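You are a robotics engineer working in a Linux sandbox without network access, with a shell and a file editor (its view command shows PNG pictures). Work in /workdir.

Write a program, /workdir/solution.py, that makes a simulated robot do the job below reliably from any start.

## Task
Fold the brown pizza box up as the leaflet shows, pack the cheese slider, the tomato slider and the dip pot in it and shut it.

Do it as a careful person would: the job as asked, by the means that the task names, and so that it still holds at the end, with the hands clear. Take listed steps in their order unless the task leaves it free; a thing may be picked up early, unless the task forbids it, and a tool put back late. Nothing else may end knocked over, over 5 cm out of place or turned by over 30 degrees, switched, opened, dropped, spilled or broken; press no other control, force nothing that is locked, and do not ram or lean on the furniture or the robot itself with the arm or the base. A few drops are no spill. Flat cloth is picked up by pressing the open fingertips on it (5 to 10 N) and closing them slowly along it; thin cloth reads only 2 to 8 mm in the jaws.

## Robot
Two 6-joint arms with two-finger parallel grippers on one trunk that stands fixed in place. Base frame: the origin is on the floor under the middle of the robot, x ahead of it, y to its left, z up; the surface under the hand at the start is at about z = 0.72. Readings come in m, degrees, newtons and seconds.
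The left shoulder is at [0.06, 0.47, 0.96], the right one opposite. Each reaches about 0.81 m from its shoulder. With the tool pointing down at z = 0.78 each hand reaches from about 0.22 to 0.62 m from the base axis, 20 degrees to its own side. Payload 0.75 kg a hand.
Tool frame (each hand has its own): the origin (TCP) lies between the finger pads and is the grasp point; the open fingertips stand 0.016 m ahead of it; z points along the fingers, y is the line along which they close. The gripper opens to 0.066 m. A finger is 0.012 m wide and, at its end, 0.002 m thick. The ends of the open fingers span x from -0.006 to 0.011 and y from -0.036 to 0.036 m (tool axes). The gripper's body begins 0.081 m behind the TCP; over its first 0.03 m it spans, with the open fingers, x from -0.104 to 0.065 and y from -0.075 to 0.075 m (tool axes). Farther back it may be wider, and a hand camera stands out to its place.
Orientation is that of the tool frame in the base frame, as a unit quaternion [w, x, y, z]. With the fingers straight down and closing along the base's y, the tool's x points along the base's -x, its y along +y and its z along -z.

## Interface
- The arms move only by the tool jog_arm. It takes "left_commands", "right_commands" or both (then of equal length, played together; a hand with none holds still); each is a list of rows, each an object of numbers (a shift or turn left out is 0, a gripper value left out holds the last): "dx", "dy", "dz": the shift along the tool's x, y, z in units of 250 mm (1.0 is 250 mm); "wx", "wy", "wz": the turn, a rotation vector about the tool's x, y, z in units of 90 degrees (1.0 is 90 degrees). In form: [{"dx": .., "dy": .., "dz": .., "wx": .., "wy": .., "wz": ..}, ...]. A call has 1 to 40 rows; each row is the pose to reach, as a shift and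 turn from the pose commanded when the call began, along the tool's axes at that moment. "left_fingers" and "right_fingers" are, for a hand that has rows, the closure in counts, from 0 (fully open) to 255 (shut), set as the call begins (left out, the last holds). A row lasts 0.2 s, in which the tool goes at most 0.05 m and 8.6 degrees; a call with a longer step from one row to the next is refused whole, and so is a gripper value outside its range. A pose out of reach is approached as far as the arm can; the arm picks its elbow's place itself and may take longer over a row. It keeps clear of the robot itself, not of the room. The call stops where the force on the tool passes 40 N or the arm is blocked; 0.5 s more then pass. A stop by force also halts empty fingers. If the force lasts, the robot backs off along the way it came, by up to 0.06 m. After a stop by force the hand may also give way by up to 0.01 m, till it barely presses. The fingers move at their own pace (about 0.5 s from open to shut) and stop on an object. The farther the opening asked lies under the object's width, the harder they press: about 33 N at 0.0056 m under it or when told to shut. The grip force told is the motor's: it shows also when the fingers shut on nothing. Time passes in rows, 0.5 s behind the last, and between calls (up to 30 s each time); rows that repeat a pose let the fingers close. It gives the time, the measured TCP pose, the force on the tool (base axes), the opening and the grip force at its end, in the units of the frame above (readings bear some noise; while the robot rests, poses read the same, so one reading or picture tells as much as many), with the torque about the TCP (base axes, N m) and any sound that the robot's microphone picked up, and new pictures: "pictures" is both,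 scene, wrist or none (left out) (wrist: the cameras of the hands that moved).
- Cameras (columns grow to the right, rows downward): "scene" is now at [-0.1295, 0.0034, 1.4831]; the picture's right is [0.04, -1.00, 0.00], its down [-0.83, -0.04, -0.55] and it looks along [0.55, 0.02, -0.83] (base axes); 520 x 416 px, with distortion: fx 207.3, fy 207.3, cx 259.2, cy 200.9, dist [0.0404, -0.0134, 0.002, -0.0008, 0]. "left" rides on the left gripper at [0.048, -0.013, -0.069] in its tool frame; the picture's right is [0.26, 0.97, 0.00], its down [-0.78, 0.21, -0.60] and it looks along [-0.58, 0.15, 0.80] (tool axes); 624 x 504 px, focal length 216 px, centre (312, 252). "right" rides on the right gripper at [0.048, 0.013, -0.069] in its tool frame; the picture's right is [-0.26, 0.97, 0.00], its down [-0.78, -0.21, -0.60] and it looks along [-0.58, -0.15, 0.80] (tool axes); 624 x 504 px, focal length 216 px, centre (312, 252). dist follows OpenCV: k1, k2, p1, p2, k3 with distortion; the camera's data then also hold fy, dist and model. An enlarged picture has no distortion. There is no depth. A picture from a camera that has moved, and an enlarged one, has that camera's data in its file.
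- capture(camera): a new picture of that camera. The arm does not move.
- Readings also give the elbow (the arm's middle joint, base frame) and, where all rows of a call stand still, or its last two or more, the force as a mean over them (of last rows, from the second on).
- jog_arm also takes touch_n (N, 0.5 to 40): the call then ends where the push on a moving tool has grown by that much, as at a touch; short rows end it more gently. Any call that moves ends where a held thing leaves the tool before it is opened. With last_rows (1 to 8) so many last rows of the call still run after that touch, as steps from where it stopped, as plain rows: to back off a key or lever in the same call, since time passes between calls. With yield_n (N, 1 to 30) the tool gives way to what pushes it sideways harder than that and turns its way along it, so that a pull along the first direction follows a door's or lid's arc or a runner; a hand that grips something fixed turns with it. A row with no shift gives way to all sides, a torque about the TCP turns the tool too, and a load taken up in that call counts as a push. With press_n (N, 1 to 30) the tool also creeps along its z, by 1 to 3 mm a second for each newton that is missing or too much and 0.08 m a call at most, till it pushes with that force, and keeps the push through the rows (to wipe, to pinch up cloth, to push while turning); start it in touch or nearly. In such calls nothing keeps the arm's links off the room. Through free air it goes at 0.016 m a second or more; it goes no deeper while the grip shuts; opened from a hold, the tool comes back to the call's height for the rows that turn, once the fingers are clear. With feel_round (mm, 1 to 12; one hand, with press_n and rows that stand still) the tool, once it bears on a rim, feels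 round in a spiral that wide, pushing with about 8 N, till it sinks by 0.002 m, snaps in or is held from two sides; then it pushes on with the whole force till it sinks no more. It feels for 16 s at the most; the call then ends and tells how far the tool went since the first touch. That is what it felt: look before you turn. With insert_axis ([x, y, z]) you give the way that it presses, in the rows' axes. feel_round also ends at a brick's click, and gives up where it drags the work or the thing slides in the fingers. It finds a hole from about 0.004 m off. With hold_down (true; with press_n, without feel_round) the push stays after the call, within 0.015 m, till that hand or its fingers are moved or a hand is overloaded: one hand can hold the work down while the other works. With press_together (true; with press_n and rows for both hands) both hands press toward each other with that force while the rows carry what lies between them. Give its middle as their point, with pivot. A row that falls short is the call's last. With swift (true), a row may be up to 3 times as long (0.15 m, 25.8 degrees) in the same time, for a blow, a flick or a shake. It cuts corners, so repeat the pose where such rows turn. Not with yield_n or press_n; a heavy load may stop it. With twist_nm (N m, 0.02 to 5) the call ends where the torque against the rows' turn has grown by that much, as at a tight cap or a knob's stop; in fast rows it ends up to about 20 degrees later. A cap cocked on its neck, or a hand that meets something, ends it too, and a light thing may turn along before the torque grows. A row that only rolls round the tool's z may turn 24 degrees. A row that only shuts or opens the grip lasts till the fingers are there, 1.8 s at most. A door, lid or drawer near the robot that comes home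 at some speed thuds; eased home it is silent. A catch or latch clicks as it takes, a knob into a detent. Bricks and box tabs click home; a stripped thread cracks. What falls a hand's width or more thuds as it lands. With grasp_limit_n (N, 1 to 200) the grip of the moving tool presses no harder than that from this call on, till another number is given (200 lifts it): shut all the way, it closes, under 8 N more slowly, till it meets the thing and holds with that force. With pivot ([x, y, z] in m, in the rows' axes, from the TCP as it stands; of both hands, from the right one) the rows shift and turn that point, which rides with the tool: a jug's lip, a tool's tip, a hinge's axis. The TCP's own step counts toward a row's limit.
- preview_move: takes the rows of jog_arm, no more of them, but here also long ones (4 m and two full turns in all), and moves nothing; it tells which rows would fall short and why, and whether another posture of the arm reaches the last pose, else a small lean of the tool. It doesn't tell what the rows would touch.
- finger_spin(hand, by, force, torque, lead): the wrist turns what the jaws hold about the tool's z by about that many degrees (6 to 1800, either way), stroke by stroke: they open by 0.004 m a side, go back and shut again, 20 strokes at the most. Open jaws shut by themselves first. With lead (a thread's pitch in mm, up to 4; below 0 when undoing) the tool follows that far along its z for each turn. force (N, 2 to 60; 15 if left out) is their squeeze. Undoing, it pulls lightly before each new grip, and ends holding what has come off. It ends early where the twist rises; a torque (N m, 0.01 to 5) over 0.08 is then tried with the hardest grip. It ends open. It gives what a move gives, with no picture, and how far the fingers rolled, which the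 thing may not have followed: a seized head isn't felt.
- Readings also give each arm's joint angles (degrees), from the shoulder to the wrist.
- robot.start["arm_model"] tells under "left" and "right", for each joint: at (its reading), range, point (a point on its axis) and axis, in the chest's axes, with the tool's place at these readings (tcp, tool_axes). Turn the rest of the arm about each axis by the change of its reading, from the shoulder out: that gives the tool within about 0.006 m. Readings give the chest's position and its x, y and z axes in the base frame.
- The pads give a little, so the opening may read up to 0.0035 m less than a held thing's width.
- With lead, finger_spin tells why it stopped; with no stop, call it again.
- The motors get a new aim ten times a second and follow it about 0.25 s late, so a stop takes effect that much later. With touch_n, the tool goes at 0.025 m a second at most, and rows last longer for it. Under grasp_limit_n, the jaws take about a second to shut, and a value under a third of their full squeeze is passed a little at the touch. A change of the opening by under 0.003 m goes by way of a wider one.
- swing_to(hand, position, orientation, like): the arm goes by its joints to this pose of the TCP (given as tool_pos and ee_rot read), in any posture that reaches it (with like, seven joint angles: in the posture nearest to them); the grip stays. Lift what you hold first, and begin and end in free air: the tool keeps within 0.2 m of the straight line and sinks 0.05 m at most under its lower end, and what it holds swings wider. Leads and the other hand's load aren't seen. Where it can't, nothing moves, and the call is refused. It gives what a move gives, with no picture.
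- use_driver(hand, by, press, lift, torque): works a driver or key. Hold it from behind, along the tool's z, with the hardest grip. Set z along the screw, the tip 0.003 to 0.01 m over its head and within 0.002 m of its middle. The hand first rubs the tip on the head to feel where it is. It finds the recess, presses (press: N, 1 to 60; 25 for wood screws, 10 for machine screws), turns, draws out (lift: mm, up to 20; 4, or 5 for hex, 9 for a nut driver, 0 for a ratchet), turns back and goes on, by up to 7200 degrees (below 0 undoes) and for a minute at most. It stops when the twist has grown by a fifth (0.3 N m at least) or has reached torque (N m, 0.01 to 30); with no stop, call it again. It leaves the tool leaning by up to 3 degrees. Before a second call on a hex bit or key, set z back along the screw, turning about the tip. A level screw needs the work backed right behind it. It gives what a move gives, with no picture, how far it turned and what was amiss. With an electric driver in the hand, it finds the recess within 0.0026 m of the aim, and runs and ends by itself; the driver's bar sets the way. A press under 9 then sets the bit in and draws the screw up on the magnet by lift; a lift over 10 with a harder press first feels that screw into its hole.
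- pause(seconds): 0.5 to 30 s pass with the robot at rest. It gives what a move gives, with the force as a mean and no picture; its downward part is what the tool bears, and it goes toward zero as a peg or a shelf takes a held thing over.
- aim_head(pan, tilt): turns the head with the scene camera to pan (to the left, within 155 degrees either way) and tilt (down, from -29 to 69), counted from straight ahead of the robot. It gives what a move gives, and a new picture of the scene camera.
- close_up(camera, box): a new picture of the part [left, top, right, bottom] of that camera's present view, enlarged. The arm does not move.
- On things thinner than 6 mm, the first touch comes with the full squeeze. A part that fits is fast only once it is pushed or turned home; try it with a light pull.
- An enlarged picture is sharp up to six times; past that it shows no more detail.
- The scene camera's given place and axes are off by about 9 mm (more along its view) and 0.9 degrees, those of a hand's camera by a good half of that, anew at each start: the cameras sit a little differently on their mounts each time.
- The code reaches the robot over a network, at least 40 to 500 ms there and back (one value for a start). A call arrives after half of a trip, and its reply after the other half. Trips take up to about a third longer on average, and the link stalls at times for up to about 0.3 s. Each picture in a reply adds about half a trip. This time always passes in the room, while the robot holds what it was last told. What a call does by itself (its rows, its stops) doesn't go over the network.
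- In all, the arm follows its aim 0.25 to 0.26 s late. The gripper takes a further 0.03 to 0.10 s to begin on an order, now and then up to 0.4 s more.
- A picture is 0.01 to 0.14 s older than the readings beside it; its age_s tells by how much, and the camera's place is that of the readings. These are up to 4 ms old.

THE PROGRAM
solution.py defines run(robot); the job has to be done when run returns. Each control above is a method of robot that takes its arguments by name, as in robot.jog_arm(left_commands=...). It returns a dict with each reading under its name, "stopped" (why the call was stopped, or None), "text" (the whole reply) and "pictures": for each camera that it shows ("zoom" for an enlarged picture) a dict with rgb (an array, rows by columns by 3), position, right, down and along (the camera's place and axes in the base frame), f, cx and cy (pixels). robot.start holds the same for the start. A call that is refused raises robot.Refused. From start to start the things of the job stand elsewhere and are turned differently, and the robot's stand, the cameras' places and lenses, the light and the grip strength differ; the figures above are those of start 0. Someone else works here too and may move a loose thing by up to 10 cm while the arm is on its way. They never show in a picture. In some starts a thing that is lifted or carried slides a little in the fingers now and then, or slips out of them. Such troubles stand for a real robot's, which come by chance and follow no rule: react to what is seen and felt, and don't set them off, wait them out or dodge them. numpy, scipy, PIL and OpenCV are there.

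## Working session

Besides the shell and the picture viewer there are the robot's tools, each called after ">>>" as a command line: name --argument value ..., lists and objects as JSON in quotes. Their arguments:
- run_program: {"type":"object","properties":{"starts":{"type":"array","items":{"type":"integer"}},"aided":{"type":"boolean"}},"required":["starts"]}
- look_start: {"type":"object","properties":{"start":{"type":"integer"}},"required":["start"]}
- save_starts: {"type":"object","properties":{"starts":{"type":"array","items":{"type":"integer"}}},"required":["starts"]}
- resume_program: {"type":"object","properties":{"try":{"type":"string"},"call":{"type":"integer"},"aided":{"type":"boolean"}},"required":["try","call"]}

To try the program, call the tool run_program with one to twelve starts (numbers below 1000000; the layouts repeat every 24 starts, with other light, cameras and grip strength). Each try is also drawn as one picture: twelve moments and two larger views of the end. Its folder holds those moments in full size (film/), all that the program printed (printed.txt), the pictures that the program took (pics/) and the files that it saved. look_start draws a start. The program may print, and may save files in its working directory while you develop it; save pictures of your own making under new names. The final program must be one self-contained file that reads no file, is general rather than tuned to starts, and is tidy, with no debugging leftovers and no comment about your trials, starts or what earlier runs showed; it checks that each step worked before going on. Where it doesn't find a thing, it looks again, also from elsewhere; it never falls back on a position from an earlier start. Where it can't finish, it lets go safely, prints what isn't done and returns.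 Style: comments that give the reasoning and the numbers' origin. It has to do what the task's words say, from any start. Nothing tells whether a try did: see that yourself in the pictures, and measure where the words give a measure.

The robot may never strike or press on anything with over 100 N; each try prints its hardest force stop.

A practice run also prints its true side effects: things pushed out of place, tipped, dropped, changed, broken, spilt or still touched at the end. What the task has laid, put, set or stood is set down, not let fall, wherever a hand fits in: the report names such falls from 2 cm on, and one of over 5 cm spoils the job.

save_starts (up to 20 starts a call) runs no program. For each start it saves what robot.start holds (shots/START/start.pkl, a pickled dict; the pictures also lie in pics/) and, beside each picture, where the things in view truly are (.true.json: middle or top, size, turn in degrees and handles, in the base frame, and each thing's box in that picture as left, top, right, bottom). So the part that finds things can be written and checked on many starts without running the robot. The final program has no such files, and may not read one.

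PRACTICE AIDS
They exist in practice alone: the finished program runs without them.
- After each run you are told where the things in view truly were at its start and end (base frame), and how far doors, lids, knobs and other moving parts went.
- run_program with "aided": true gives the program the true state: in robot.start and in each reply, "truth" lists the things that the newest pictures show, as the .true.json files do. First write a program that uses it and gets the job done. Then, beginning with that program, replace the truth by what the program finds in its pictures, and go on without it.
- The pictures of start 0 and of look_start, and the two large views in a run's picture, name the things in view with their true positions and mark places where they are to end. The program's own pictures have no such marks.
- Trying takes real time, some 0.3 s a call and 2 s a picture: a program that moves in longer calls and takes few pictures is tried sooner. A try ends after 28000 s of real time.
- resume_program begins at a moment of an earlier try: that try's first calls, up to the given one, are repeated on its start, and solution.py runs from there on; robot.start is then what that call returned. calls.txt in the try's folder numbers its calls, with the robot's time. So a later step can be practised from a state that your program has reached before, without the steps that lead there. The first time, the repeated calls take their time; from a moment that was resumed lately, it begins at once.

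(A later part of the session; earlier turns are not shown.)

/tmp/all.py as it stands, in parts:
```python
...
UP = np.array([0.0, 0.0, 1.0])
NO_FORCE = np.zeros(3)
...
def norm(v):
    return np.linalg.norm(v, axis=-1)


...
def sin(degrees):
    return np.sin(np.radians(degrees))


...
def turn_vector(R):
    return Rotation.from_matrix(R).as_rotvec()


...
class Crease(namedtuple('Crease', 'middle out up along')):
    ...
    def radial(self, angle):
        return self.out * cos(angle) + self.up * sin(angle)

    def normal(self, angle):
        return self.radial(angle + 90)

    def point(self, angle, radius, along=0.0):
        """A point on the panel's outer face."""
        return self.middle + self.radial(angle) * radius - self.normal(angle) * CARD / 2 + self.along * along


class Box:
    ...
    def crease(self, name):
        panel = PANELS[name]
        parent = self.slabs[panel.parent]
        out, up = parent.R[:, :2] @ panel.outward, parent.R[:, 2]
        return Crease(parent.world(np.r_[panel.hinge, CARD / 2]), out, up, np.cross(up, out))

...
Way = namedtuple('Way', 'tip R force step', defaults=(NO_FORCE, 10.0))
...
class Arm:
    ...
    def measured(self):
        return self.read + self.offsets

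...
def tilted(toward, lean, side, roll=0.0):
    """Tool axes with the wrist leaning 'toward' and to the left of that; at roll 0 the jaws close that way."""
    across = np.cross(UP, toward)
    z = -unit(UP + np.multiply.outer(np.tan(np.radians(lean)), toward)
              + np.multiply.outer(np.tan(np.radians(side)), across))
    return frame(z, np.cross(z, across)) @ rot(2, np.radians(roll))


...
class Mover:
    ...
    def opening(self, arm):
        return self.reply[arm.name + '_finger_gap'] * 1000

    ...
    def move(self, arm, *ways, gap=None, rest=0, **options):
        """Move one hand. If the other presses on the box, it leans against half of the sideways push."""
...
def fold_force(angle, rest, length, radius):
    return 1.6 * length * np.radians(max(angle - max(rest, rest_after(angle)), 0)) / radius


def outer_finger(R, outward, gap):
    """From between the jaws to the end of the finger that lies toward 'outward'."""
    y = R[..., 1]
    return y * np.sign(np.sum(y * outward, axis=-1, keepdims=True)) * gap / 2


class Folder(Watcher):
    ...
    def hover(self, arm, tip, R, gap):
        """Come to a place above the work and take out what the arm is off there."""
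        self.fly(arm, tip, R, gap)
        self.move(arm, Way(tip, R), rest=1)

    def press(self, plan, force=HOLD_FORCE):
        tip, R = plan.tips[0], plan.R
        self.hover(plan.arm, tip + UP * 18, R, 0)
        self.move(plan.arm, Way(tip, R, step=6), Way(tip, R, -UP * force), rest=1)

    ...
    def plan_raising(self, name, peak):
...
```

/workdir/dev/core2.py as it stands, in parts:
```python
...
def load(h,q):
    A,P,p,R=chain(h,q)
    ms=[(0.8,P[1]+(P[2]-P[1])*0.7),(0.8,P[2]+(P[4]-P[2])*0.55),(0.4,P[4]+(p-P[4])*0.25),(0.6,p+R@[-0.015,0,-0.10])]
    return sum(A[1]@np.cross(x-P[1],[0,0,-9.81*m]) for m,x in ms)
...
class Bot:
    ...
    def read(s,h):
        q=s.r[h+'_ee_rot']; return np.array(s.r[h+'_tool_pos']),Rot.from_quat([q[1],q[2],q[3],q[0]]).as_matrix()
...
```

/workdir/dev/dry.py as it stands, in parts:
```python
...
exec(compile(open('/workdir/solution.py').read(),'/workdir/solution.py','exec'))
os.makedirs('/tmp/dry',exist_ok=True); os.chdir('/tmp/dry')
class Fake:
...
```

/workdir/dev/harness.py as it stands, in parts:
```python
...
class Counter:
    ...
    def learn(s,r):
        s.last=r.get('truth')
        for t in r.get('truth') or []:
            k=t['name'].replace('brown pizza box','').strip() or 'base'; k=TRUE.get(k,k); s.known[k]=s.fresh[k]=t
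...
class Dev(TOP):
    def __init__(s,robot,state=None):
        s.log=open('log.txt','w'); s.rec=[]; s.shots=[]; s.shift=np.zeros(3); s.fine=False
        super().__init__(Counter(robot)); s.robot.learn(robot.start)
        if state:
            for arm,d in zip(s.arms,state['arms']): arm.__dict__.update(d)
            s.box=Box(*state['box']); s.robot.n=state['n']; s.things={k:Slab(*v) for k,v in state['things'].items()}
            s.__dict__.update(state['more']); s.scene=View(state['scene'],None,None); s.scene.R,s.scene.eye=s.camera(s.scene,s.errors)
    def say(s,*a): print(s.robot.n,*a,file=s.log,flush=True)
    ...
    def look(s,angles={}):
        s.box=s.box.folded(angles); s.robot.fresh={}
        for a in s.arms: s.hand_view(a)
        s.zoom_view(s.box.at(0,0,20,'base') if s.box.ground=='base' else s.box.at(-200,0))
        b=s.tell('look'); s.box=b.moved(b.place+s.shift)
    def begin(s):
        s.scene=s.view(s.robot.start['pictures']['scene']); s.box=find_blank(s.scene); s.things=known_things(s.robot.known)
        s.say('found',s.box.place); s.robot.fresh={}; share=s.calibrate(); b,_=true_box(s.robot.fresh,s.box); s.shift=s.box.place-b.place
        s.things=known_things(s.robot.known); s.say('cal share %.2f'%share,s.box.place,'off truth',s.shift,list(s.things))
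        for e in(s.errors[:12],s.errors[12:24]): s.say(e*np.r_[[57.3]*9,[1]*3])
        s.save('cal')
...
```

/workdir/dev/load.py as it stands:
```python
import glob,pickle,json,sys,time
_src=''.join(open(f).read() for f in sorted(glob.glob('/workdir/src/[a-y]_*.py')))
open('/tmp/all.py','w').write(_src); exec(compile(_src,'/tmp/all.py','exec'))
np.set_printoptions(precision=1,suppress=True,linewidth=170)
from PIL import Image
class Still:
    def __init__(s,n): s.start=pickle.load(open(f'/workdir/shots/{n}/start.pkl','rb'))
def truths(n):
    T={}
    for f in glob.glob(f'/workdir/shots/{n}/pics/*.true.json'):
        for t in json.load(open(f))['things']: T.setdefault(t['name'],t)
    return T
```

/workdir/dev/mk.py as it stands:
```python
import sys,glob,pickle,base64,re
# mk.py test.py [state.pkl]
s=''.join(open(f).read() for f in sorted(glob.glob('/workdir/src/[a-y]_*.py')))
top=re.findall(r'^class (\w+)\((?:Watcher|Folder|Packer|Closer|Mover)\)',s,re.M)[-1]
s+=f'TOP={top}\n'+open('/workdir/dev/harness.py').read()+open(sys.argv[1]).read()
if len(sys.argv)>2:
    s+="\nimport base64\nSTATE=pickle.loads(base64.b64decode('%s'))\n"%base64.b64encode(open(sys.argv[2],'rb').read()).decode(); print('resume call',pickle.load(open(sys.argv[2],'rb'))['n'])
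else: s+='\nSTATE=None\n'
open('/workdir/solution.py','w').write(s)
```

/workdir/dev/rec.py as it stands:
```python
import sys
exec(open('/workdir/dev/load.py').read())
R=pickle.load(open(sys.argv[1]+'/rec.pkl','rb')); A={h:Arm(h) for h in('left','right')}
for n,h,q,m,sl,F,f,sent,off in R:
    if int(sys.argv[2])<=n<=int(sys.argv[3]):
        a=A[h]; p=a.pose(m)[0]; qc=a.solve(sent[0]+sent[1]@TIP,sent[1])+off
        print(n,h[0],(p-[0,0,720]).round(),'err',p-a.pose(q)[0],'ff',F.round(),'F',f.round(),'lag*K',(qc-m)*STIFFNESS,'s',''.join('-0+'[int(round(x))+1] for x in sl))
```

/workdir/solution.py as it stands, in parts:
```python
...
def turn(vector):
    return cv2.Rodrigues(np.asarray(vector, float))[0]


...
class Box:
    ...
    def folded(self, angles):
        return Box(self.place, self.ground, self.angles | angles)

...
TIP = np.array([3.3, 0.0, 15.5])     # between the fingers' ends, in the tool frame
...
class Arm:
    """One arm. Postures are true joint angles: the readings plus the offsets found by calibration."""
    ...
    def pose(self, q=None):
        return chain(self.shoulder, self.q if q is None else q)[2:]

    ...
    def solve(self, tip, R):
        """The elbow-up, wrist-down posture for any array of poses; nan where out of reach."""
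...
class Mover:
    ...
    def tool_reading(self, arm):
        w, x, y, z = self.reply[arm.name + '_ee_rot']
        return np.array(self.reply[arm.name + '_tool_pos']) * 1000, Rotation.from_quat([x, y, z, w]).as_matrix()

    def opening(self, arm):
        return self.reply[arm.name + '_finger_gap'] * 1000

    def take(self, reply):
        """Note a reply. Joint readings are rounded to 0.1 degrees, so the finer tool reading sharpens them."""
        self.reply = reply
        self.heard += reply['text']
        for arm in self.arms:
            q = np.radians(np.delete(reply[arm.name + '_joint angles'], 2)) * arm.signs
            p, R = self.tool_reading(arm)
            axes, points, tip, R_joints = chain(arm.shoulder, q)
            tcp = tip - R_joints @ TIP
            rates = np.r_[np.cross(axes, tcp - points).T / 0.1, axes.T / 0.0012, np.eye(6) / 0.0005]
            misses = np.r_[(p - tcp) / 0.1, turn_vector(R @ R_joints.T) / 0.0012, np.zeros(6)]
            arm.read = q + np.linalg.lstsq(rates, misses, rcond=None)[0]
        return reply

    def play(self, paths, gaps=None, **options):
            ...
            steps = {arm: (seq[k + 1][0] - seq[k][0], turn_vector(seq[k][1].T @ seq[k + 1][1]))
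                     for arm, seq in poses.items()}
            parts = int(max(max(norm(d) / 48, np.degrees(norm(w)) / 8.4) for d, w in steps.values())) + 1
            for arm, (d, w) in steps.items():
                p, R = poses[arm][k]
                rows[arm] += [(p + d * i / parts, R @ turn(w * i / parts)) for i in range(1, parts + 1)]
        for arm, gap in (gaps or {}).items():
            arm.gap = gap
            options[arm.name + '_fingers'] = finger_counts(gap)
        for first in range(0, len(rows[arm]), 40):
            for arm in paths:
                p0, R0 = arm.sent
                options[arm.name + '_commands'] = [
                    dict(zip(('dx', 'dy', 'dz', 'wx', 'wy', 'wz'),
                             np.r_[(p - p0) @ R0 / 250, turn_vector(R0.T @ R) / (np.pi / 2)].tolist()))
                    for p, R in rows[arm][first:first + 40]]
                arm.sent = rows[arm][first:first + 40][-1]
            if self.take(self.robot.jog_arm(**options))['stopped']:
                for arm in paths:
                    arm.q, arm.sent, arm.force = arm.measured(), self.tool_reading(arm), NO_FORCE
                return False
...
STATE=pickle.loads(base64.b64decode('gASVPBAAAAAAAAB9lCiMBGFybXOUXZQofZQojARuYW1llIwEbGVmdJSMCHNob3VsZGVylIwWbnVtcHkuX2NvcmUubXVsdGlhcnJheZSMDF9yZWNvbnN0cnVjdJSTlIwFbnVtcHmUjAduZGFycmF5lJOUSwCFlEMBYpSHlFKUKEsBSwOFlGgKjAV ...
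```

```bash
cd /workdir; python3 - <<'E'
s=open('dev/harness.py').read()
s=s.replace("""        super().__init__(Counter(robot)); s.robot.learn(robot.start)
""","""        c=Counter(robot); c.learn(robot.start)
        if state: c.start=state['stub']
        super().__init__(c)
""")
open('dev/harness.py','w').write(s)
s=open('dev/mk.py').read()
s=s.replace("""    s+="\\nimport base64""","""    st=pickle.load(open(sys.argv[2],'rb')); stub=pickle.load(open('/workdir/shots/1/start.pkl','rb')); stub.pop('arm_model'); stub['text']=''
    for p in stub['pictures'].values(): p['rgb']=None
    st['stub']=stub
    s+="\\nimport base64""").replace("base64.b64encode(open(sys.argv[2],'rb').read())","base64.b64encode(pickle.dumps(st))")
open('dev/mk.py','w').write(s)
E
cat > dev/crash.py <<'E'
# runs solution.py against an ideal kinematic robot, to catch crashes before a remote run
import sys,os,pickle,copy
src=open('/workdir/solution.py').read(); G={}; exec(compile(src,'/workdir/solution.py','exec'),G); globals().update(G)
os.makedirs('/tmp/dry',exist_ok=True); os.chdir('/tmp/dry')
class Ideal:
    Refused=RuntimeError
    def __init__(s):
        s.start=pickle.load(open('/workdir/shots/%s/start.pkl'%(sys.argv[1] if len(sys.argv)>1 else 1),'rb')); s.r=dict(s.start,text='',truth=[]); s.arms={h:Arm(h) for h in('left','right')}; s.pose={}
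        for k,h in enumerate(s.arms):
            w,x,y,z=s.r[h+'_ee_rot']; s.put(h,*(STATE['arms'][k]['sent'] if STATE else (np.array(s.r[h+'_tool_pos'])*1000,Rotation.from_quat([x,y,z,w]).as_matrix())))
    def put(s,h,p,R):
        s.pose[h]=p,R; a=s.arms[h]; q=a.solve(p+R@TIP,R)
        if not np.isfinite(q).all(): print('command out of reach',h); return
        s.r[h+'_tool_pos']=list(p/1000); s.r[h+'_ee_rot']=list(np.roll(Rotation.from_matrix(R).as_quat(),1)); s.r[h+'_joint angles']=list(np.insert(np.degrees(q*a.signs),2,0))
    def jog_arm(s,**k):
        for h in s.arms:
            if h+'_commands' in k:
                c=k[h+'_commands'][-1]; p,R=s.pose[h]; s.put(h,p+R@[c['dx'],c['dy'],c['dz']]*250,R@turn(np.array([c['wx'],c['wy'],c['wz']])*np.pi/2))
            if h+'_fingers' in k: s.r[h+'_finger_gap']=np.interp(k[h+'_fingers'],[0,80,160,255],[.066,.045,.024,0])
        s.r['t']+=0.9+0.2*max(len(k.get(h+'_commands',[])) for h in s.arms); return dict(s.r)
    def pause(s,seconds): s.r['t']+=seconds; return dict(s.r)
    def aim_head(s,**k): return dict(s.r)
    def capture(s,camera): return dict(s.r)
    def close_up(s,camera,box): return dict(s.r,pictures={'zoom':s.start['pictures']['scene']})
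G['Dev'].look=lambda s,angles={},*a,**k: setattr(s,'box',s.box.folded(angles))
G['run'](Ideal()); L=open('log.txt').read().split('\n'); print('\n'.join(l[:200] for l in L[-int(os.environ.get('N',12)):]))
E
python3 dev/mk.py dev/t2.py runs/022_start1/state_placed.pkl; python3 dev/crash.py
```

```text
resume call 52
151 up 5 r 35.5 z 11.1 true -99.0 edge z -54.5 dgap 0.00 grip 0.1 F [ 0.  -0.1  0.8]
153 up 9 r 35.5 z 14.8 true -99.0 edge z -54.5 dgap 0.00 grip 0.1 F [ 0.  -0.1  0.8]
155 up 14 r 34.4 z 19.0 true -99.0 edge z -54.5 dgap 0.00 grip 0.1 F [ 0.  -0.1  0.8]
157 up 19 r 33.2 z 23.0 true -99.0 edge z -54.5 dgap 0.00 grip 0.1 F [ 0.  -0.1  0.8]
159 up 23 r 31.7 z 26.9 true -99.0 edge z -54.5 dgap 0.00 grip 0.1 F [ 0.  -0.1  0.8]
161 up 28 r 30.0 z 30.6 true -99.0 edge z -54.5 dgap 0.00 grip 0.1 F [ 0.  -0.1  0.8]
163 up 33 r 28.0 z 34.2 true -99.0 edge z -54.5 dgap 0.00 grip 0.1 F [ 0.  -0.1  0.8]
165 up 37 r 25.8 z 37.6 true -99.0 edge z -54.5 dgap 0.00 grip 0.1 F [ 0.  -0.1  0.8]
167 up 42 r 23.4 z 40.8 true -99.0 edge z -54.5 dgap 0.00 grip 0.1 F [ 0.  -0.1  0.8]
169 pause r 23.4 z 40.8 true -99.0 edge z -54.5 dgap 0.00 grip 0.1 F [ 0.  -0.1  0.8]
170 END t=119
```

>>> resume_program --try "022_start1" --call 52 --aided true

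```text
start 1: the program ran to its end; ended at 312 s after 136 calls; force stops 0; side effects: slider box is still touched; picture: runs/024_start1/film.png
truly, at the start (base frame, m): brown pizza box middle [0.288, -0.219, 0.721], turned 149.0 degrees; cheese slider middle [0.539, 0.097, 0.745], turned 143.0 degrees; brown pizza box inside top [0.287, -0.221, 0.723], turned 149.0 degrees; tomato slider middle [0.487, 0.027, 0.745], turned -177.0 degrees; dip pot middle [0.592, 0.168, 0.738], turned 143.0 degrees; brown pizza box front wall middle [0.35, -0.118, 0.721], turned to -0.0 degrees (shut 90.0, open 0.0); brown pizza box left front ear middle [0.455, -0.184, 0.721], turned to -0.0 degrees (shut 90.0, open 0.0); brown pizza box left side middle [0.394, -0.284, 0.721], turned to 0.0 degrees (shut 90.0, open 0.0); brown pizza box wall top middle [0.366, -0.091, 0.721], turned to -0.0 degrees (shut 90.0, open 0.0); brown pizza box inner wall middle [0.382, -0.065, 0.721], turned to -0.0 degrees (shut 90.0, open 0.0); brown pizza box right front ear middle [0.243, -0.055, 0.721], turned to -0.0 degrees (shut 90.0, open 0.0); order tray middle [0.539, 0.097, 0.724], turned 143.0 degrees; brown pizza box back wall middle [0.226, -0.321, 0.721], turned to -0.0 degrees (shut 90.0, open 0.0); brown pizza box right side middle [0.182, -0.155, 0.721], turned to 0.0 degrees (shut 90.0, open 0.0); brown pizza box left back ear middle [0.333, -0.384, 0.721], turned to 0.0 degrees (shut 90.0, open 0.0); pizza box leaflet middle [0.407, -0.51, 0.853], turned -131.0 degrees
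truly, at the end (base frame, m): brown pizza box middle [0.322, -0.167, 0.721], turned 127.0 degrees; cheese slider middle [0.551, 0.105, 0.745], turned 144.0 degrees; brown pizza box inside top [0.321, -0.168, 0.723], turned 127.0 degrees; tomato slider middle [0.499, 0.034, 0.745], turned -177.0 degrees; dip pot middle [0.603, 0.175, 0.738], turned 144.0 degrees; brown pizza box left side middle [0.397, -0.266, 0.722], turned to 0.0 degrees (shut 90.0, open 0.0); brown pizza box right side middle [0.247, -0.068, 0.722], turned to 0.4 degrees (shut 90.0, open 0.0); brown pizza box left back ear middle [0.304, -0.337, 0.722], turned to 0.6 degrees (shut 90.0, open 0.0); brown pizza box back wall middle [0.227, -0.239, 0.721], turned to 0.0 degrees (shut 90.0, open 0.0); brown pizza box front wall middle [0.417, -0.095, 0.722], turned to 0.1 degrees (shut 90.0, open 0.0); brown pizza box right front ear middle [0.341, 0.003, 0.722], turned to 0.4 degrees (shut 90.0, open 0.0); brown pizza box left front ear middle [0.491, -0.195, 0.722], turned to 0.3 degrees (shut 90.0, open 0.0); brown pizza box wall top middle [0.442, -0.076, 0.722], turned to -0.1 degrees (shut 90.0, open 0.0); pizza box leaflet middle [0.407, -0.51, 0.853], turned -131.0 degrees; brown pizza box left lid wing middle [0.202, -0.401, 0.722], turned to 0.0 degrees (shut 90.0, open 0.0); brown pizza box inner wall middle [0.466, -0.058, 0.722], turned to -0.1 degrees (shut 90.0, open 0.0)
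truly, parts that move: brown pizza box front wall turns from 90 (shut) to 0 (open) degrees: -0 at the start, -0 to 0.3 on the way, 0.1 at the end; brown pizza box left front ear turns from 90 (shut) to 0 (open) degrees: -0 at the start, -0 to 0.4 on the way, 0.3 at the end; brown pizza box left side turns from 90 (shut) to 0 (open) degrees: 0 at the start, 0 to 12.2 on the way, 0 at the end; brown pizza box wall top turns from 90 (shut) to 0 (open) degrees: -0 at the start, -0.1 to -0 on the way, -0.1 at the end; brown pizza box inner wall turns from 90 (shut) to 0 (open) degrees: -0 at the start, -0.1 to -0 on the way, -0.1 at the end; brown pizza box right front ear turns from 90 (shut) to 0 (open) degrees: -0 at the start, -0 to 0.5 on the way, 0.4 at the end; brown pizza box back wall turns from 90 (shut) to 0 (open) degrees: -0 at the start, -0 to 0.1 on the way, 0 at the end; brown pizza box right side turns from 90 (shut) to 0 (open) degrees: 0 at the start, 0 to 0.4 on the way, 0.4 at the end
```

```bash
cd /workdir; cat $(ls -d runs/*|tail -1)/log.txt | cut -c1-200
```

```text
52 team 75 apart 30: r 22 at [ -50. -140.] z [0.12, 0.19] q [ 20.  28. 122.  28.  29. -42.] | l 23 at [-30.  44.] z [-0.37, -0.45] q [-66.  60.  62. -31.  29.   5.]
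56 == lean 3 N 7
60 table r 60.3 z 1.5 true -0.0 edge z -0.0 dgap -0.20 grip 0.0 F [ 1.5 -0.7 13.1]
62 edge r 53.1 z 0.9 true -0.0 edge z -0.0 dgap 1.60 grip 4.7 F [10.8  1.1  5.4]
64 up 0 r 52.7 z 1.3 true 0.4 edge z 0.4 dgap 1.90 grip 5.7 F [11.7 -1.8 -1.7]
66 up 5 r 52.9 z 3.6 true 2.8 edge z 2.7 dgap 1.60 grip 4.3 F [10.8  2.2 -4.5]
68 up 9 r 52.6 z 8.0 true 7.4 edge z 7.1 dgap 1.60 grip 5.0 F [11.3  3.2 -5.4]
70 up 14 r 51.8 z 11.9 true 11.8 edge z 11.3 dgap 1.60 grip 4.9 F [11.3  3.7 -4.9]
72 pause r 51.5 z 12.8 true 12.2 edge z 11.7 dgap 1.60 grip 4.9 F [11.1  3.3 -4.3]
76    T look [ 325.5 -164.5   37.7]  
76 == lean 10 N 7
80 table r 62.3 z 1.4 true 0.0 edge z 0.0 dgap -0.20 grip 0.0 F [ 0.5 -1.3 12.5]
82 edge r 54.1 z 1.5 true -0.0 edge z -0.0 dgap 1.30 grip 4.6 F [10.7 -1.9  6.1]
84 up 0 r 53.7 z 1.6 true 0.0 edge z 0.0 dgap 1.90 grip 5.5 F [12.3 -1.7 -1.8]
86 up 5 r 53.5 z 5.2 true 3.9 edge z 3.8 dgap 1.30 grip 4.2 F [ 9.5  1.  -4.5]
88 up 9 r 53.3 z 8.7 true 7.8 edge z 7.5 dgap 1.30 grip 4.8 F [11.   2.9 -4. ]
90 up 14 r 31.7 z 12.4 true 0.0 edge z 0.0 dgap 0.00 grip 0.1 F [ 0.5  4.2 -2.4]
92 pause r 31.4 z 13.1 true 0.0 edge z 0.0 dgap 0.00 grip 0.1 F [ 0.9  2.5 -2.3]
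96    T look [ 325.5 -164.5   37.7]  
96 == lean -4 N 7
100 table r 62.0 z 6.7 true -0.0 edge z -0.0 dgap -0.20 grip 0.2 F [-1.2 -4.9 24.9]
102 edge r 61.2 z 6.5 true -0.0 edge z -0.0 dgap -2.30 grip 0.2 F [12.8 -5.5 25.4]
104 up 0 r 45.3 z 6.5 true 0.0 edge z 0.0 dgap -0.70 grip 0.1 F [ 4.1 -3.5 10.8]
106 up 5 r 34.9 z 6.0 true 0.0 edge z 0.0 dgap 0.00 grip 0.1 F [-0.2  1.4 -1.6]
108 up 9 r 33.7 z 6.7 true 0.0 edge z 0.0 dgap 0.00 grip 0.1 F [-0.1  3.3 -2.8]
110 up 14 r 32.1 z 11.1 true 0.0 edge z 0.0 dgap 0.00 grip 0.1 F [ 0.3  3.2 -2.4]
112 pause r 31.5 z 12.0 true 0.0 edge z 0.0 dgap 0.00 grip 0.0 F [ 0.1  1.7 -2.6]
116    T look [ 325.5 -164.3   37.7]  BE-=1
116 == lean 3 N 4
120 table r 61.5 z 1.6 true -0.0 edge z -0.0 dgap 0.00 grip 0.5 F [ 0.8 -1.   9.8]
122 edge r 54.4 z 1.3 true -0.0 edge z -0.0 dgap 0.00 grip 0.3 F [6.8 0.9 5.7]
124 up 0 r 53.7 z 1.3 true 0.2 edge z 0.2 dgap 0.80 grip 2.6 F [ 5.5 -0.9 -3.5]
126 up 5 r 53.6 z 4.4 true 3.3 edge z 3.2 dgap 0.80 grip 3.1 F [ 6.7  1.9 -3.7]
128 up 9 r 53.3 z 7.9 true 7.0 edge z 6.7 dgap 0.80 grip 2.4 F [ 6.1  3.6 -5.7]
130 up 14 r 40.6 z 12.9 true 0.1 edge z 0.1 dgap 0.00 grip 0.1 F [-0.1  4.  -3.4]
132 pause r 40.4 z 13.2 true 0.1 edge z 0.1 dgap 0.00 grip 0.2 F [ 0.5  2.5 -2.3]
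136    T look [ 325.5 -164.3   37.7]  BE-=1
136 == lean 3 N 11
140 table r 60.3 z 1.3 true -0.0 edge z -0.0 dgap -0.20 grip 0.3 F [ 1.3 -3.9 18.2]
142 edge r 53.1 z 1.1 true -0.0 edge z -0.0 dgap 1.60 grip 5.0 F [18.2 -3.4 11.3]
144 up 0 r 52.5 z 1.4 true 0.2 edge z 0.2 dgap 2.40 grip 7.2 F [16.7 -3.8 -0.8]
146 up 5 r 51.0 z 2.7 true 1.7 edge z 1.6 dgap 2.40 grip 7.8 F [17.6  0.4 -3.9]
148 up 9 r 50.4 z 5.7 true 4.9 edge z 4.7 dgap 2.10 grip 7.4 F [15.1  2.5 -5.5]
150 up 14 r 49.8 z 9.9 true 9.3 edge z 8.9 dgap 2.10 grip 7.1 F [15.6  1.5 -3.8]
152 pause r 49.1 z 10.4 true 9.8 edge z 9.4 dgap 2.40 grip 7.3 F [15.3  1.7 -3.8]
156    T look [ 323.7 -161.3   37.6]  BE-=1 S-=1
156 == lean 3 N 7
160 table r 61.6 z 1.5 true -0.0 edge z -0.0 dgap 0.00 grip 0.0 F [ 1.5  0.9 10.9]
162 edge r 53.4 z 1.1 true -0.0 edge z -0.0 dgap 1.30 grip 5.2 F [10.5  0.4  5.2]
164 up 0 r 53.3 z 1.1 true 0.0 edge z 0.0 dgap 1.60 grip 4.9 F [11.1  1.6 -2.4]
166 up 5 r 53.4 z 4.3 true 4.0 edge z 3.9 dgap 1.30 grip 4.6 F [ 9.9  2.1 -4. ]
168 up 9 r 52.8 z 9.3 true 8.6 edge z 8.3 dgap 1.30 grip 4.1 F [ 8.6  3.  -4.9]
170 up 14 r 41.1 z 13.5 true 0.0 edge z 0.0 dgap 0.00 grip 0.0 F [ 0.7  3.2 -3.5]
172 up 19 r 33.9 z 16.5 true 0.0 edge z 0.0 dgap 0.00 grip 0.1 F [ 0.3  2.9 -2.7]
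174 up 23 r 33.0 z 20.5 true 0.0 edge z 0.0 dgap 0.00 grip 0.0 F [-0.   2.9 -3.6]
176 up 28 r 31.9 z 24.4 true 0.0 edge z 0.0 dgap 0.00 grip 0.0 F [ 1.   4.  -2.1]
178 up 33 r 29.7 z 27.7 true 0.0 edge z 0.0 dgap 0.00 grip 0.1 F [ 0.2  3.7 -3.5]
180 up 37 r 26.8 z 32.1 true 0.0 edge z 0.0 dgap 0.00 grip 0.0 F [ 0.3  3.8 -2.8]
182 up 42 r 24.7 z 33.7 true 0.0 edge z 0.0 dgap 0.00 grip 0.0 F [ 1.1  2.6 -3.3]
184 pause r 24.1 z 34.4 true 0.0 edge z 0.0 dgap 0.00 grip 0.1 F [ 1.3  2.4 -2.7]
188    T look [ 323.5 -161.1   37.4]  BE-=1
188 END t=309
```

```bash
cd /workdir; cat > dev/t2.py <<'E'
def test(d):
    name='side-'; work,hold=d.plan_raising(name,138); arm=work.arm; d.press(hold,20)
    up=lambda N,top=32,k=0:[(a,N,k*a) for a in [0,3,6,*np.arange(8,top,1.5)]]
    for tag,lean,seq in(('less N',6,[(0,9,0),(3,9,0),(6,9,0),(8,9,0)]+[(8,n,0) for n in(7,5,4,3,2,1,0,-1,-2)]),
                        ('more N',6,[(0,9,0),(3,9,0),(6,9,0),(8,9,0)]+[(8,n,0) for n in(12,15,17)]),
                        ('N7',6,up(7)),('N7 turning',6,up(7,32,1)),('N12',6,up(12)),('N12 turning',6,up(12,32,1))):
        cr=d.box.crease(name); al=-45; gap=40; P=6
        if d.box.angles[name]>2: break
        RR=lambda t=0:min((tilted(cr.out,np.array(lean-t*1.),np.array(0.),r) for r in(0.,180.)),key=lambda R:norm(turn_vector(R.T@work.R)))
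        R=RR(); P0=lambda a,r=55.2,t=0:cr.point(a,r,al)-outer_finger(RR(t),cr.out,gap)
        def rep(tag):
            t=d.robot.fresh.get(name,{}).get('now',-99); d.robot.fresh={}
            p,Rm=arm.pose(arm.measured()); f=p+outer_finger(Rm,cr.out,gap)-cr.middle
            d.say(tag,'r %.1f z %.1f'%(np.hypot(f@cr.out,f[2]),f[2]+1.5),'true %.1f lag %.1f'%(t,f[2]+1.5-55.2*sin(t)),'dg %.1f'%(d.opening(arm)-g0),'grip %.1f'%d.reply[arm.name+'_grip_force'],'F',np.array([cr.out,UP])@d.reply[arm.name+'_wrist_force']); return t
        d.say('==',tag)
        d.hover(arm,P0(0,62)+UP*12,R,gap); g0=d.opening(arm)
        d.move(arm,Way(P0(0,61),R,NO_FORCE,5),Way(P0(0,61),R,-UP*P),Way(P0(0),R,-UP*P,3),Way(P0(0),R,-UP*P-cr.out*seq[0][1]),rest=1,pictures='scene'); rep('edge')
        for a,N,t in seq:
            d.move(arm,Way(P0(a,55.2,t),RR(t),-cr.radial(a)*N+cr.normal(a)*fold_force(a,0,176,55)),pictures='scene')
            if rep('a %.1f N %d'%(a,N))<1 and a>5: break
        d.move(arm,Way(P0(8),R,-cr.out*3),Way(P0(8,66),R),Way(P0(0,66)+UP*25,R)); d.look()
E
python3 dev/mk.py dev/t2.py runs/022_start1/state_placed.pkl; N=4 python3 dev/crash.py
```

```text
resume call 52
96 a 3.0 N 12 r 23.2 z 8.0 true -99.0 lag 62.5 dg 0.0 grip 0.1 F [0.  0.8]
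97 a 6.0 N 12 r 24.2 z 10.6 true -99.0 lag 65.1 dg 0.0 grip 0.1 F [0.  0.8]
98 END t=76
```

>>> resume_program --try "022_start1" --call 52 --aided true

```text
start 1: the program ran to its end; ended at 217 s after 57 calls; force stops 0; side effects: slider box is still touched; picture: runs/025_start1/film.png
truly, at the start (base frame, m): brown pizza box middle [0.288, -0.219, 0.721], turned 149.0 degrees; cheese slider middle [0.539, 0.097, 0.745], turned 143.0 degrees; brown pizza box inside top [0.287, -0.221, 0.723], turned 149.0 degrees; tomato slider middle [0.487, 0.027, 0.745], turned -177.0 degrees; dip pot middle [0.592, 0.168, 0.738], turned 143.0 degrees; brown pizza box front wall middle [0.35, -0.118, 0.721], turned to -0.0 degrees (shut 90.0, open 0.0); brown pizza box left front ear middle [0.455, -0.184, 0.721], turned to -0.0 degrees (shut 90.0, open 0.0); brown pizza box left side middle [0.394, -0.284, 0.721], turned to 0.0 degrees (shut 90.0, open 0.0); brown pizza box wall top middle [0.366, -0.091, 0.721], turned to -0.0 degrees (shut 90.0, open 0.0); brown pizza box inner wall middle [0.382, -0.065, 0.721], turned to -0.0 degrees (shut 90.0, open 0.0); brown pizza box right front ear middle [0.243, -0.055, 0.721], turned to -0.0 degrees (shut 90.0, open 0.0); order tray middle [0.539, 0.097, 0.724], turned 143.0 degrees; brown pizza box back wall middle [0.226, -0.321, 0.721], turned to -0.0 degrees (shut 90.0, open 0.0); brown pizza box right side middle [0.182, -0.155, 0.721], turned to 0.0 degrees (shut 90.0, open 0.0); brown pizza box left back ear middle [0.333, -0.384, 0.721], turned to 0.0 degrees (shut 90.0, open 0.0); pizza box leaflet middle [0.407, -0.51, 0.853], turned -131.0 degrees
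truly, at the end (base frame, m): brown pizza box middle [0.31, -0.152, 0.721], turned 126.0 degrees; cheese slider middle [0.553, 0.107, 0.745], turned 143.0 degrees; brown pizza box inside top [0.309, -0.153, 0.723], turned 126.0 degrees; tomato slider middle [0.5, 0.037, 0.745], turned -177.0 degrees; dip pot middle [0.605, 0.177, 0.738], turned 143.0 degrees; brown pizza box left side middle [0.383, -0.252, 0.727], turned to 11.6 degrees (shut 90.0, open 0.0); brown pizza box left back ear middle [0.288, -0.32, 0.727], turned to 0.2 degrees (shut 90.0, open 0.0); brown pizza box right side middle [0.237, -0.051, 0.722], turned to 0.4 degrees (shut 90.0, open 0.0); brown pizza box back wall middle [0.214, -0.222, 0.721], turned to 0.1 degrees (shut 90.0, open 0.0); brown pizza box front wall middle [0.407, -0.081, 0.722], turned to 0.9 degrees (shut 90.0, open 0.0); brown pizza box left front ear middle [0.478, -0.182, 0.727], turned to -0.0 degrees (shut 90.0, open 0.0); brown pizza box right front ear middle [0.333, 0.018, 0.722], turned to 0.3 degrees (shut 90.0, open 0.0); brown pizza box wall top middle [0.432, -0.063, 0.723], turned to 1.3 degrees (shut 90.0, open 0.0); brown pizza box inner wall middle [0.456, -0.046, 0.724], turned to 1.1 degrees (shut 90.0, open 0.0); brown pizza box left lid wing middle [0.185, -0.383, 0.722], turned to 0.1 degrees (shut 90.0, open 0.0); brown pizza box lid middle [0.121, -0.289, 0.722], turned to -0.0 degrees (shut 90.0, open 0.0)
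truly, parts that move: brown pizza box front wall turns from 90 (shut) to 0 (open) degrees: -0 at the start, -0 to 2.5 on the way, 0.9 at the end; brown pizza box left front ear turns from 90 (shut) to 0 (open) degrees: -0 at the start, -0 to 0.4 on the way, -0 at the end; brown pizza box left side turns from 90 (shut) to 0 (open) degrees: 0 at the start, 0 to 28.2 on the way, 11.6 at the end; brown pizza box wall top turns from 90 (shut) to 0 (open) degrees: -0 at the start, -0.1 to 1.4 on the way, 1.3 at the end; brown pizza box inner wall turns from 90 (shut) to 0 (open) degrees: -0 at the start, -0.1 to 1.2 on the way, 1.1 at the end; brown pizza box right front ear turns from 90 (shut) to 0 (open) degrees: -0 at the start, -0 to 0.5 on the way, 0.3 at the end; brown pizza box back wall turns from 90 (shut) to 0 (open) degrees: -0 at the start, -0 to 0.1 on the way, 0.1 at the end; brown pizza box right side turns from 90 (shut) to 0 (open) degrees: 0 at the start, 0 to 0.5 on the way, 0.4 at the end
```

```bash
cd /workdir; cat $(ls -d runs/*|tail -1)/log.txt | cut -c1-200
```

```text
52 team 75 apart 30: r 22 at [ -50. -140.] z [0.12, 0.19] q [ 20.  28. 122.  28.  29. -42.] | l 23 at [-30.  44.] z [-0.37, -0.45] q [-66.  60.  62. -31.  29.   5.]
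56 == less N
59 edge r 53.1 z 1.2 true 0.2 lag 1.0 dg 1.6 grip 5.2 F [13.4  9.6]
60 a 0.0 N 9 r 52.5 z 1.3 true 0.3 lag 1.0 dg 2.1 grip 6.2 F [14.  -1.9]
61 a 3.0 N 9 r 52.7 z 2.7 true 1.8 lag 0.9 dg 1.9 grip 6.4 F [13.1 -4.3]
62 a 6.0 N 9 r 53.0 z 5.4 true 4.7 lag 0.9 dg 1.6 grip 5.9 F [12.9 -3.5]
63 a 8.0 N 9 r 52.9 z 7.1 true 6.5 lag 0.9 dg 1.9 grip 6.2 F [12.8 -5. ]
64 a 8.0 N 7 r 53.4 z 8.3 true 7.4 lag 1.1 dg 0.8 grip 2.4 F [ 5.2 -5.5]
65 a 8.0 N 5 r 52.1 z 8.3 true 0.5 lag 7.8 dg 0.0 grip 0.1 F [ 1.6 -2.4]
69    T look [ 325.7 -164.5   37.8]  
69 == more N
72 edge r 53.4 z 1.1 true 0.4 lag 0.7 dg 1.9 grip 6.1 F [15.3 10.9]
73 a 0.0 N 9 r 52.8 z 1.2 true 0.4 lag 0.8 dg 2.4 grip 8.3 F [16.  -2.7]
74 a 3.0 N 9 r 52.7 z 2.1 true 1.5 lag 0.7 dg 1.9 grip 7.1 F [13.2 -4.2]
75 a 6.0 N 9 r 52.8 z 5.1 true 4.5 lag 0.8 dg 2.1 grip 6.7 F [14.3 -4.5]
76 a 8.0 N 9 r 52.5 z 6.4 true 5.9 lag 0.7 dg 2.1 grip 6.7 F [13.7 -5.2]
77 a 8.0 N 12 r 51.2 z 6.5 true 6.0 lag 0.7 dg 2.6 grip 8.9 F [18.7 -2.8]
78 a 8.0 N 15 r 41.2 z 6.4 true 6.1 lag 0.5 dg 2.6 grip 9.0 F [18.6  1.1]
79 a 8.0 N 17 r 31.6 z 5.4 true 5.2 lag 0.4 dg 2.1 grip 7.4 F [15.7  1.5]
83    T look [ 312.5 -145.9   36.4]  FW=2 IW=1 S-=1 WT=1
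83 == N7
86 edge r 53.4 z 1.0 true 0.6 lag 0.5 dg 1.6 grip 4.7 F [12.8  3.1]
87 a 0.0 N 7 r 53.2 z 1.0 true 0.6 lag 0.5 dg 1.6 grip 5.9 F [10.8 -3.5]
88 a 3.0 N 7 r 53.3 z 2.7 true 2.3 lag 0.5 dg 1.6 grip 4.5 F [10.3 -3.3]
89 a 6.0 N 7 r 53.1 z 5.7 true 5.4 lag 0.5 dg 1.6 grip 5.2 F [11.7 -5.1]
90 a 8.0 N 7 r 53.2 z 7.5 true 7.4 lag 0.4 dg 1.6 grip 5.1 F [11.  -4.2]
91 a 9.5 N 7 r 53.2 z 9.6 true 9.4 lag 0.6 dg 1.6 grip 5.0 F [10.6 -5.9]
92 a 11.0 N 7 r 53.0 z 10.9 true 10.9 lag 0.4 dg 1.6 grip 5.0 F [ 9.1 -5.1]
93 a 12.5 N 7 r 53.0 z 12.1 true 12.1 lag 0.5 dg 1.6 grip 4.6 F [ 9.9 -5.2]
94 a 14.0 N 7 r 53.2 z 12.9 true 13.1 lag 0.4 dg 1.6 grip 4.4 F [10.4 -5.5]
95 a 15.5 N 7 r 52.9 z 13.7 true 13.9 lag 0.4 dg 1.6 grip 4.0 F [10.2 -5.6]
96 a 17.0 N 7 r 53.0 z 15.4 true 15.8 lag 0.4 dg 1.3 grip 5.0 F [10.6 -4.4]
97 a 18.5 N 7 r 53.0 z 16.5 true 16.9 lag 0.5 dg 1.3 grip 4.7 F [10.5 -4.8]
98 a 20.0 N 7 r 53.2 z 17.9 true 18.5 lag 0.4 dg 1.3 grip 4.4 F [10.9 -6.4]
99 a 21.5 N 7 r 53.2 z 19.6 true 20.1 lag 0.6 dg 1.6 grip 4.7 F [ 9.8 -5.2]
100 a 23.0 N 7 r 53.1 z 20.8 true 21.7 lag 0.3 dg 1.3 grip 4.2 F [ 9.6 -4. ]
101 a 24.5 N 7 r 53.0 z 22.3 true 23.4 lag 0.3 dg 1.3 grip 5.2 F [10.  -4.5]
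102 a 26.0 N 7 r 53.1 z 23.7 true 25.0 lag 0.3 dg 1.3 grip 5.3 F [ 9.7 -4.2]
103 a 27.5 N 7 r 53.4 z 25.2 true 26.6 lag 0.5 dg 1.3 grip 4.5 F [ 9.9 -4.2]
104 a 29.0 N 7 r 53.3 z 25.9 true 27.4 lag 0.5 dg 1.3 grip 4.6 F [ 9.7 -3.7]
105 a 30.5 N 7 r 53.2 z 26.4 true 28.2 lag 0.3 dg 1.3 grip 5.0 F [ 9.2 -2.3]
109    T look [ 311.8 -145.5   36.2]  FW=1 IW=1 S-=12 WT=1
109 END t=215
```

```bash
cd /workdir; python3 dev/rec.py runs/024_start1 61 70 | grep ' r '; echo; python3 dev/rec.py runs/024_start1 81 90 | grep ' r '; echo;  python3 dev/rec.py runs/024_start1 161 170 | grep ' r '; echo; python3 dev/rec.py runs/025_start1 60 65 | grep ' r ';echo; python3 dev/rec.py runs/025_start1 86 105 | grep ' r '
```

```text
61 r [ 370. -296.    2.] err [-1.9  1.1  1.1] ff [-4.  6. -6.] F [ 8. -8.  5.] lag*K [3.6 3.4 1.5 0.9 0.2 0.1] s +0++++
63 r [ 370. -295.    2.] err [-2.2  1.4  1.4] ff [-4.  6.  0.] F [  6. -10.  -2.] lag*K [ 3.5 -1.9 -0.4  0.9  0.   0.1] s +--+++
65 r [ 370. -295.    5.] err [-1.8  1.4 -0.8] ff [-4.  6. -0.] F [ 8. -7. -4.] lag*K [ 3.5 -3.4  0.4  0.6  0.5  0. ] s +-00++
67 r [ 370. -295.    9.] err [-2.   1.2 -0.9] ff [-4.  6. -0.] F [10. -7. -5.] lag*K [ 3.4 -3.5  1.6  0.6  0.4  0.1] s +-+-++
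69 r [ 369. -295.   13.] err [-2.2  0.9 -1.4] ff [-4.  6. -0.] F [10. -7. -5.] lag*K [ 3.4 -3.8  1.7  0.6  0.4  0.1] s +-+-++

81 r [ 371. -295.    5.] err [0.3 1.6 1.5] ff [-4.  6. -6.] F [  5. -10.   6.] lag*K [ 3.4  2.6  3.3  1.4  0.4 -0.1] s +0++++
83 r [ 371. -295.    5.] err [-0.   1.9  1.6] ff [-4.  6.  0.] F [  6. -11.  -2.] lag*K [ 3.4 -2.3  1.   1.5  0.5 -0. ] s +--+++
85 r [ 370. -294.    9.] err [-0.1  2.   0.7] ff [-4.  6. -0.] F [ 7. -7. -4.] lag*K [ 3.3 -2.9  2.1  0.9  0.6 -0. ] s +-0-++
87 r [ 370. -294.   12.] err [ 0.   1.7 -0.2] ff [-4.  6. -0.] F [ 9. -7. -4.] lag*K [ 3.3 -3.6  3.1  0.8  0.7  0. ] s +-+-++
89 r [ 356. -278.   16.] err [-13.8  17.4  -0.8] ff [-4.  6. -0.] F [ 4.  2. -2.] lag*K [ 0.1 -3.4  1.6  0.2  0.3  0.1] s +-+-++

161 r [ 367. -292.    2.] err [-1.4  1.2  1.2] ff [-4.  6. -6.] F [ 7. -8.  5.] lag*K [3.6 3.5 1.6 0.9 0.3 0.1] s +0++++
163 r [ 367. -292.    2.] err [-1.5  1.2  1.2] ff [-4.  6.  0.] F [ 8. -8. -2.] lag*K [ 3.5 -1.9 -0.9  1.   0.3  0.1] s +--+++
165 r [ 367. -292.    5.] err [-1.4  1.1 -0.1] ff [-4.  6. -0.] F [ 8. -7. -4.] lag*K [ 3.4 -2.6 -0.2  1.   0.7  0.1] s +-00++
167 r [ 366. -292.   10.] err [-1.6  1.2  0.3] ff [-4.  6. -0.] F [ 8. -5. -5.] lag*K [ 3.2 -2.3  1.   1.   0.5  0.2] s +-+-++
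169 r [ 358. -283.   15.] err [-9.6  8.8  0.1] ff [-4.  6. -0.] F [ 3.  1. -4.] lag*K [ 1.5 -1.8  0.1  0.7  0.1  0.2] s +-+-++

60 r [ 371. -294.    3.] err [-1.   2.6  1.3] ff [-6.  7.  0.] F [  8. -12.  -2.] lag*K [ 4.2 -2.1  0.7  1.7  0.6 -0.1] s +--+++
61 r [ 371. -294.    5.] err [-0.9  2.5 -0.2] ff [-6.  7. -0.] F [  9. -10.  -4.] lag*K [ 4.2 -3.2  1.4  1.   0.8 -0.1] s +-00++
62 r [ 371. -294.    7.] err [-0.8  2.1 -0.5] ff [-6.  7. -0.] F [10. -9. -4.] lag*K [ 4.  -3.3  2.1  1.3  0.8 -0.1] s +-0-++
63 r [ 371. -294.    9.] err [-1.1  2.1 -0.7] ff [-6.  7. -1.] F [10. -8. -5.] lag*K [ 4.  -3.   1.9  1.3  1.  -0.1] s +-+-++
64 r [ 371. -295.   10.] err [-0.8  1.8  0.5] ff [-4.  6. -0.] F [ 8. -1. -6.] lag*K [ 0.7 -2.   0.2  1.   0.6 -0.1] s --0--+
65 r [ 369. -295.   10.] err [-3.   1.7  0.7] ff [-3.  4.  0.] F [ 0. -2. -2.] lag*K [ 0.4 -2.2 -0.8  0.4 -0.2 -0.1] s -----0

86 r [ 353. -277.    3.] err [-1.3  1.3  1.1] ff [-4.  6. -6.] F [10. -9.  3.] lag*K [ 3.4  2.5  3.6  1.4 -0.5 -0.1] s ++++++
87 r [ 353. -277.    3.] err [-1.4  1.4  1.1] ff [-4.  6.  0.] F [ 7. -8. -4.] lag*K [ 3.4 -3.1  1.1  1.5 -0.4 -0.1] s +--+++
88 r [ 353. -277.    5.] err [-1.3  1.4 -0.1] ff [-4.  6. -0.] F [ 6. -8. -3.] lag*K [ 3.4 -4.   1.9  0.9 -0.3 -0.1] s +-0-++
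89 r [ 353. -277.    8.] err [-1.5  1.5 -0. ] ff [-4.  6. -0.] F [ 8. -8. -5.] lag*K [ 3.3 -3.9  2.4  0.8 -0.3 -0. ] s +-0-++
90 r [ 353. -277.   10.] err [-1.6  1.4 -0.1] ff [-4.  6. -0.] F [ 9. -7. -4.] lag*K [ 3.4 -3.8  2.4  0.7 -0.2 -0. ] s +-+-++
91 r [ 352. -277.   12.] err [-1.8  1.3  0.4] ff [-4.  6. -0.] F [ 8. -7. -6.] lag*K [ 3.2 -3.2  2.6  1.1 -0.2 -0.1] s +-+-++
92 r [ 352. -277.   13.] err [-2.2  1.2  0.3] ff [-4.  6. -0.] F [ 8. -6. -5.] lag*K [ 3.1 -3.5  3.1  1.2 -0.5 -0.1] s +-+-++
93 r [ 352. -277.   14.] err [-2.2  1.2  0.1] ff [-4.  6. -0.] F [ 8. -6. -5.] lag*K [ 3.1 -3.7  3.2  1.2 -0.5 -0.1] s +-+-++
94 r [ 351. -277.   15.] err [-2.2  0.9 -0.5] ff [-4.  6. -0.] F [ 8. -7. -6.] lag*K [ 3.2 -4.1  3.3  1.2 -0.4 -0.1] s +-+-++
95 r [ 351. -276.   16.] err [-2.3  0.9 -1.1] ff [-4.  6. -1.] F [ 8. -6. -6.] lag*K [ 3.2 -4.6  3.3  1.1 -0.4 -0.1] s +-+-++
96 r [ 351. -276.   17.] err [-2.4  0.9 -0.8] ff [-4.  6. -1.] F [ 8. -7. -4.] lag*K [ 3.2 -4.3  3.4  1.1 -0.5 -0.1] s +-+-++
97 r [ 351. -276.   19.] err [-2.3  0.7 -1.1] ff [-4.  6. -1.] F [ 8. -7. -5.] lag*K [ 3.2 -4.5  3.5  1.1 -0.5 -0.1] s +-+-++
98 r [ 351. -276.   20.] err [-2.2  0.6 -1.1] ff [-4.  6. -1.] F [ 9. -7. -6.] lag*K [ 3.3 -4.3  3.4  1.1 -0.4 -0. ] s +-+-++
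99 r [ 350. -276.   22.] err [-2.4  0.5 -0.8] ff [-4.  6. -1.] F [ 8. -6. -5.] lag*K [ 3.3 -4.1  3.4  1.1 -0.5 -0.1] s +-+-++
100 r [ 350. -275.   23.] err [-2.6  0.5 -0.9] ff [-4.  6. -1.] F [ 8. -6. -4.] lag*K [ 3.3 -4.1  3.4  1.1 -0.6 -0. ] s +-+-++
101 r [ 349. -274.   24.] err [-2.5  0.7 -0.8] ff [-4.  6. -1.] F [ 8. -7. -4.] lag*K [ 3.2 -4.   3.5  1.1 -0.6 -0. ] s +-+-++
102 r [ 349. -274.   26.] err [-2.6  0.6 -0.7] ff [-4.  6. -2.] F [ 7. -7. -4.] lag*K [ 3.3 -3.9  3.6  1.  -0.7 -0. ] s +-+-++
103 r [ 349. -274.   27.] err [-2.5  0.5 -0.5] ff [-4.  6. -2.] F [ 8. -6. -4.] lag*K [ 3.3 -3.7  3.6  1.1 -0.7 -0. ] s +-+-++
104 r [ 348. -273.   28.] err [-2.3  0.3 -1. ] ff [-4.  6. -2.] F [ 8. -6. -4.] lag*K [ 3.3 -4.   3.7  1.  -0.6 -0. ] s +-+-++
105 r [ 348. -273.   29.] err [-2.1  0.  -1.8] ff [-4.  6. -2.] F [ 7. -6. -2.] lag*K [ 3.4 -4.6  3.8  1.  -0.5  0. ] s +-+-++
```

```bash
cd /workdir; python3 - <<'E'
s=open('dev/t2.py').read()
a=s.index("    for tag,lean,seq in"); b=s.index("        cr=d.box.crease")
s=s[:a]+"""    for tag,lean,seq,per in(('cont lean 12',12,up(7),4),('cont',6,up(7),4),('steps',6,up(7),1),('turning',6,up(7,32,1),1),('N11',5,up(11),1)):
"""+s[b:]
a=s.index("        for a,N,t in seq:"); b=s.index("        d.move(arm,Way(P0(8)")
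s=s[:a]+"""        for k in range(0,len(seq),per):
            d.move(arm,*[Way(P0(a,55.2,t),RR(t),-cr.radial(a)*N+cr.normal(a)*fold_force(a,0,176,55)) for a,N,t in seq[k:k+per]],pictures='scene'); a,N,t=seq[k:k+per][-1]
            if rep('a %.1f N %d'%(a,N))<1 and a>5: break
            if a>17 and per>1: break
"""+s[b:]
s=s.replace("if d.box.angles[name]>2: break","if d.box.angles[name]>5: break")
open('dev/t2.py','w').write(s)
E
python3 dev/mk.py dev/t2.py runs/022_start1/state_placed.pkl; N=4 python3 dev/crash.py
```

```text
resume call 52
85 a 3.0 N 11 r 24.2 z 9.0 true -99.0 lag 63.5 dg 0.0 grip 0.1 F [0.  0.8]
86 a 6.0 N 11 r 25.6 z 11.2 true -99.0 lag 65.8 dg 0.0 grip 0.1 F [0.  0.8]
87 END t=62
```

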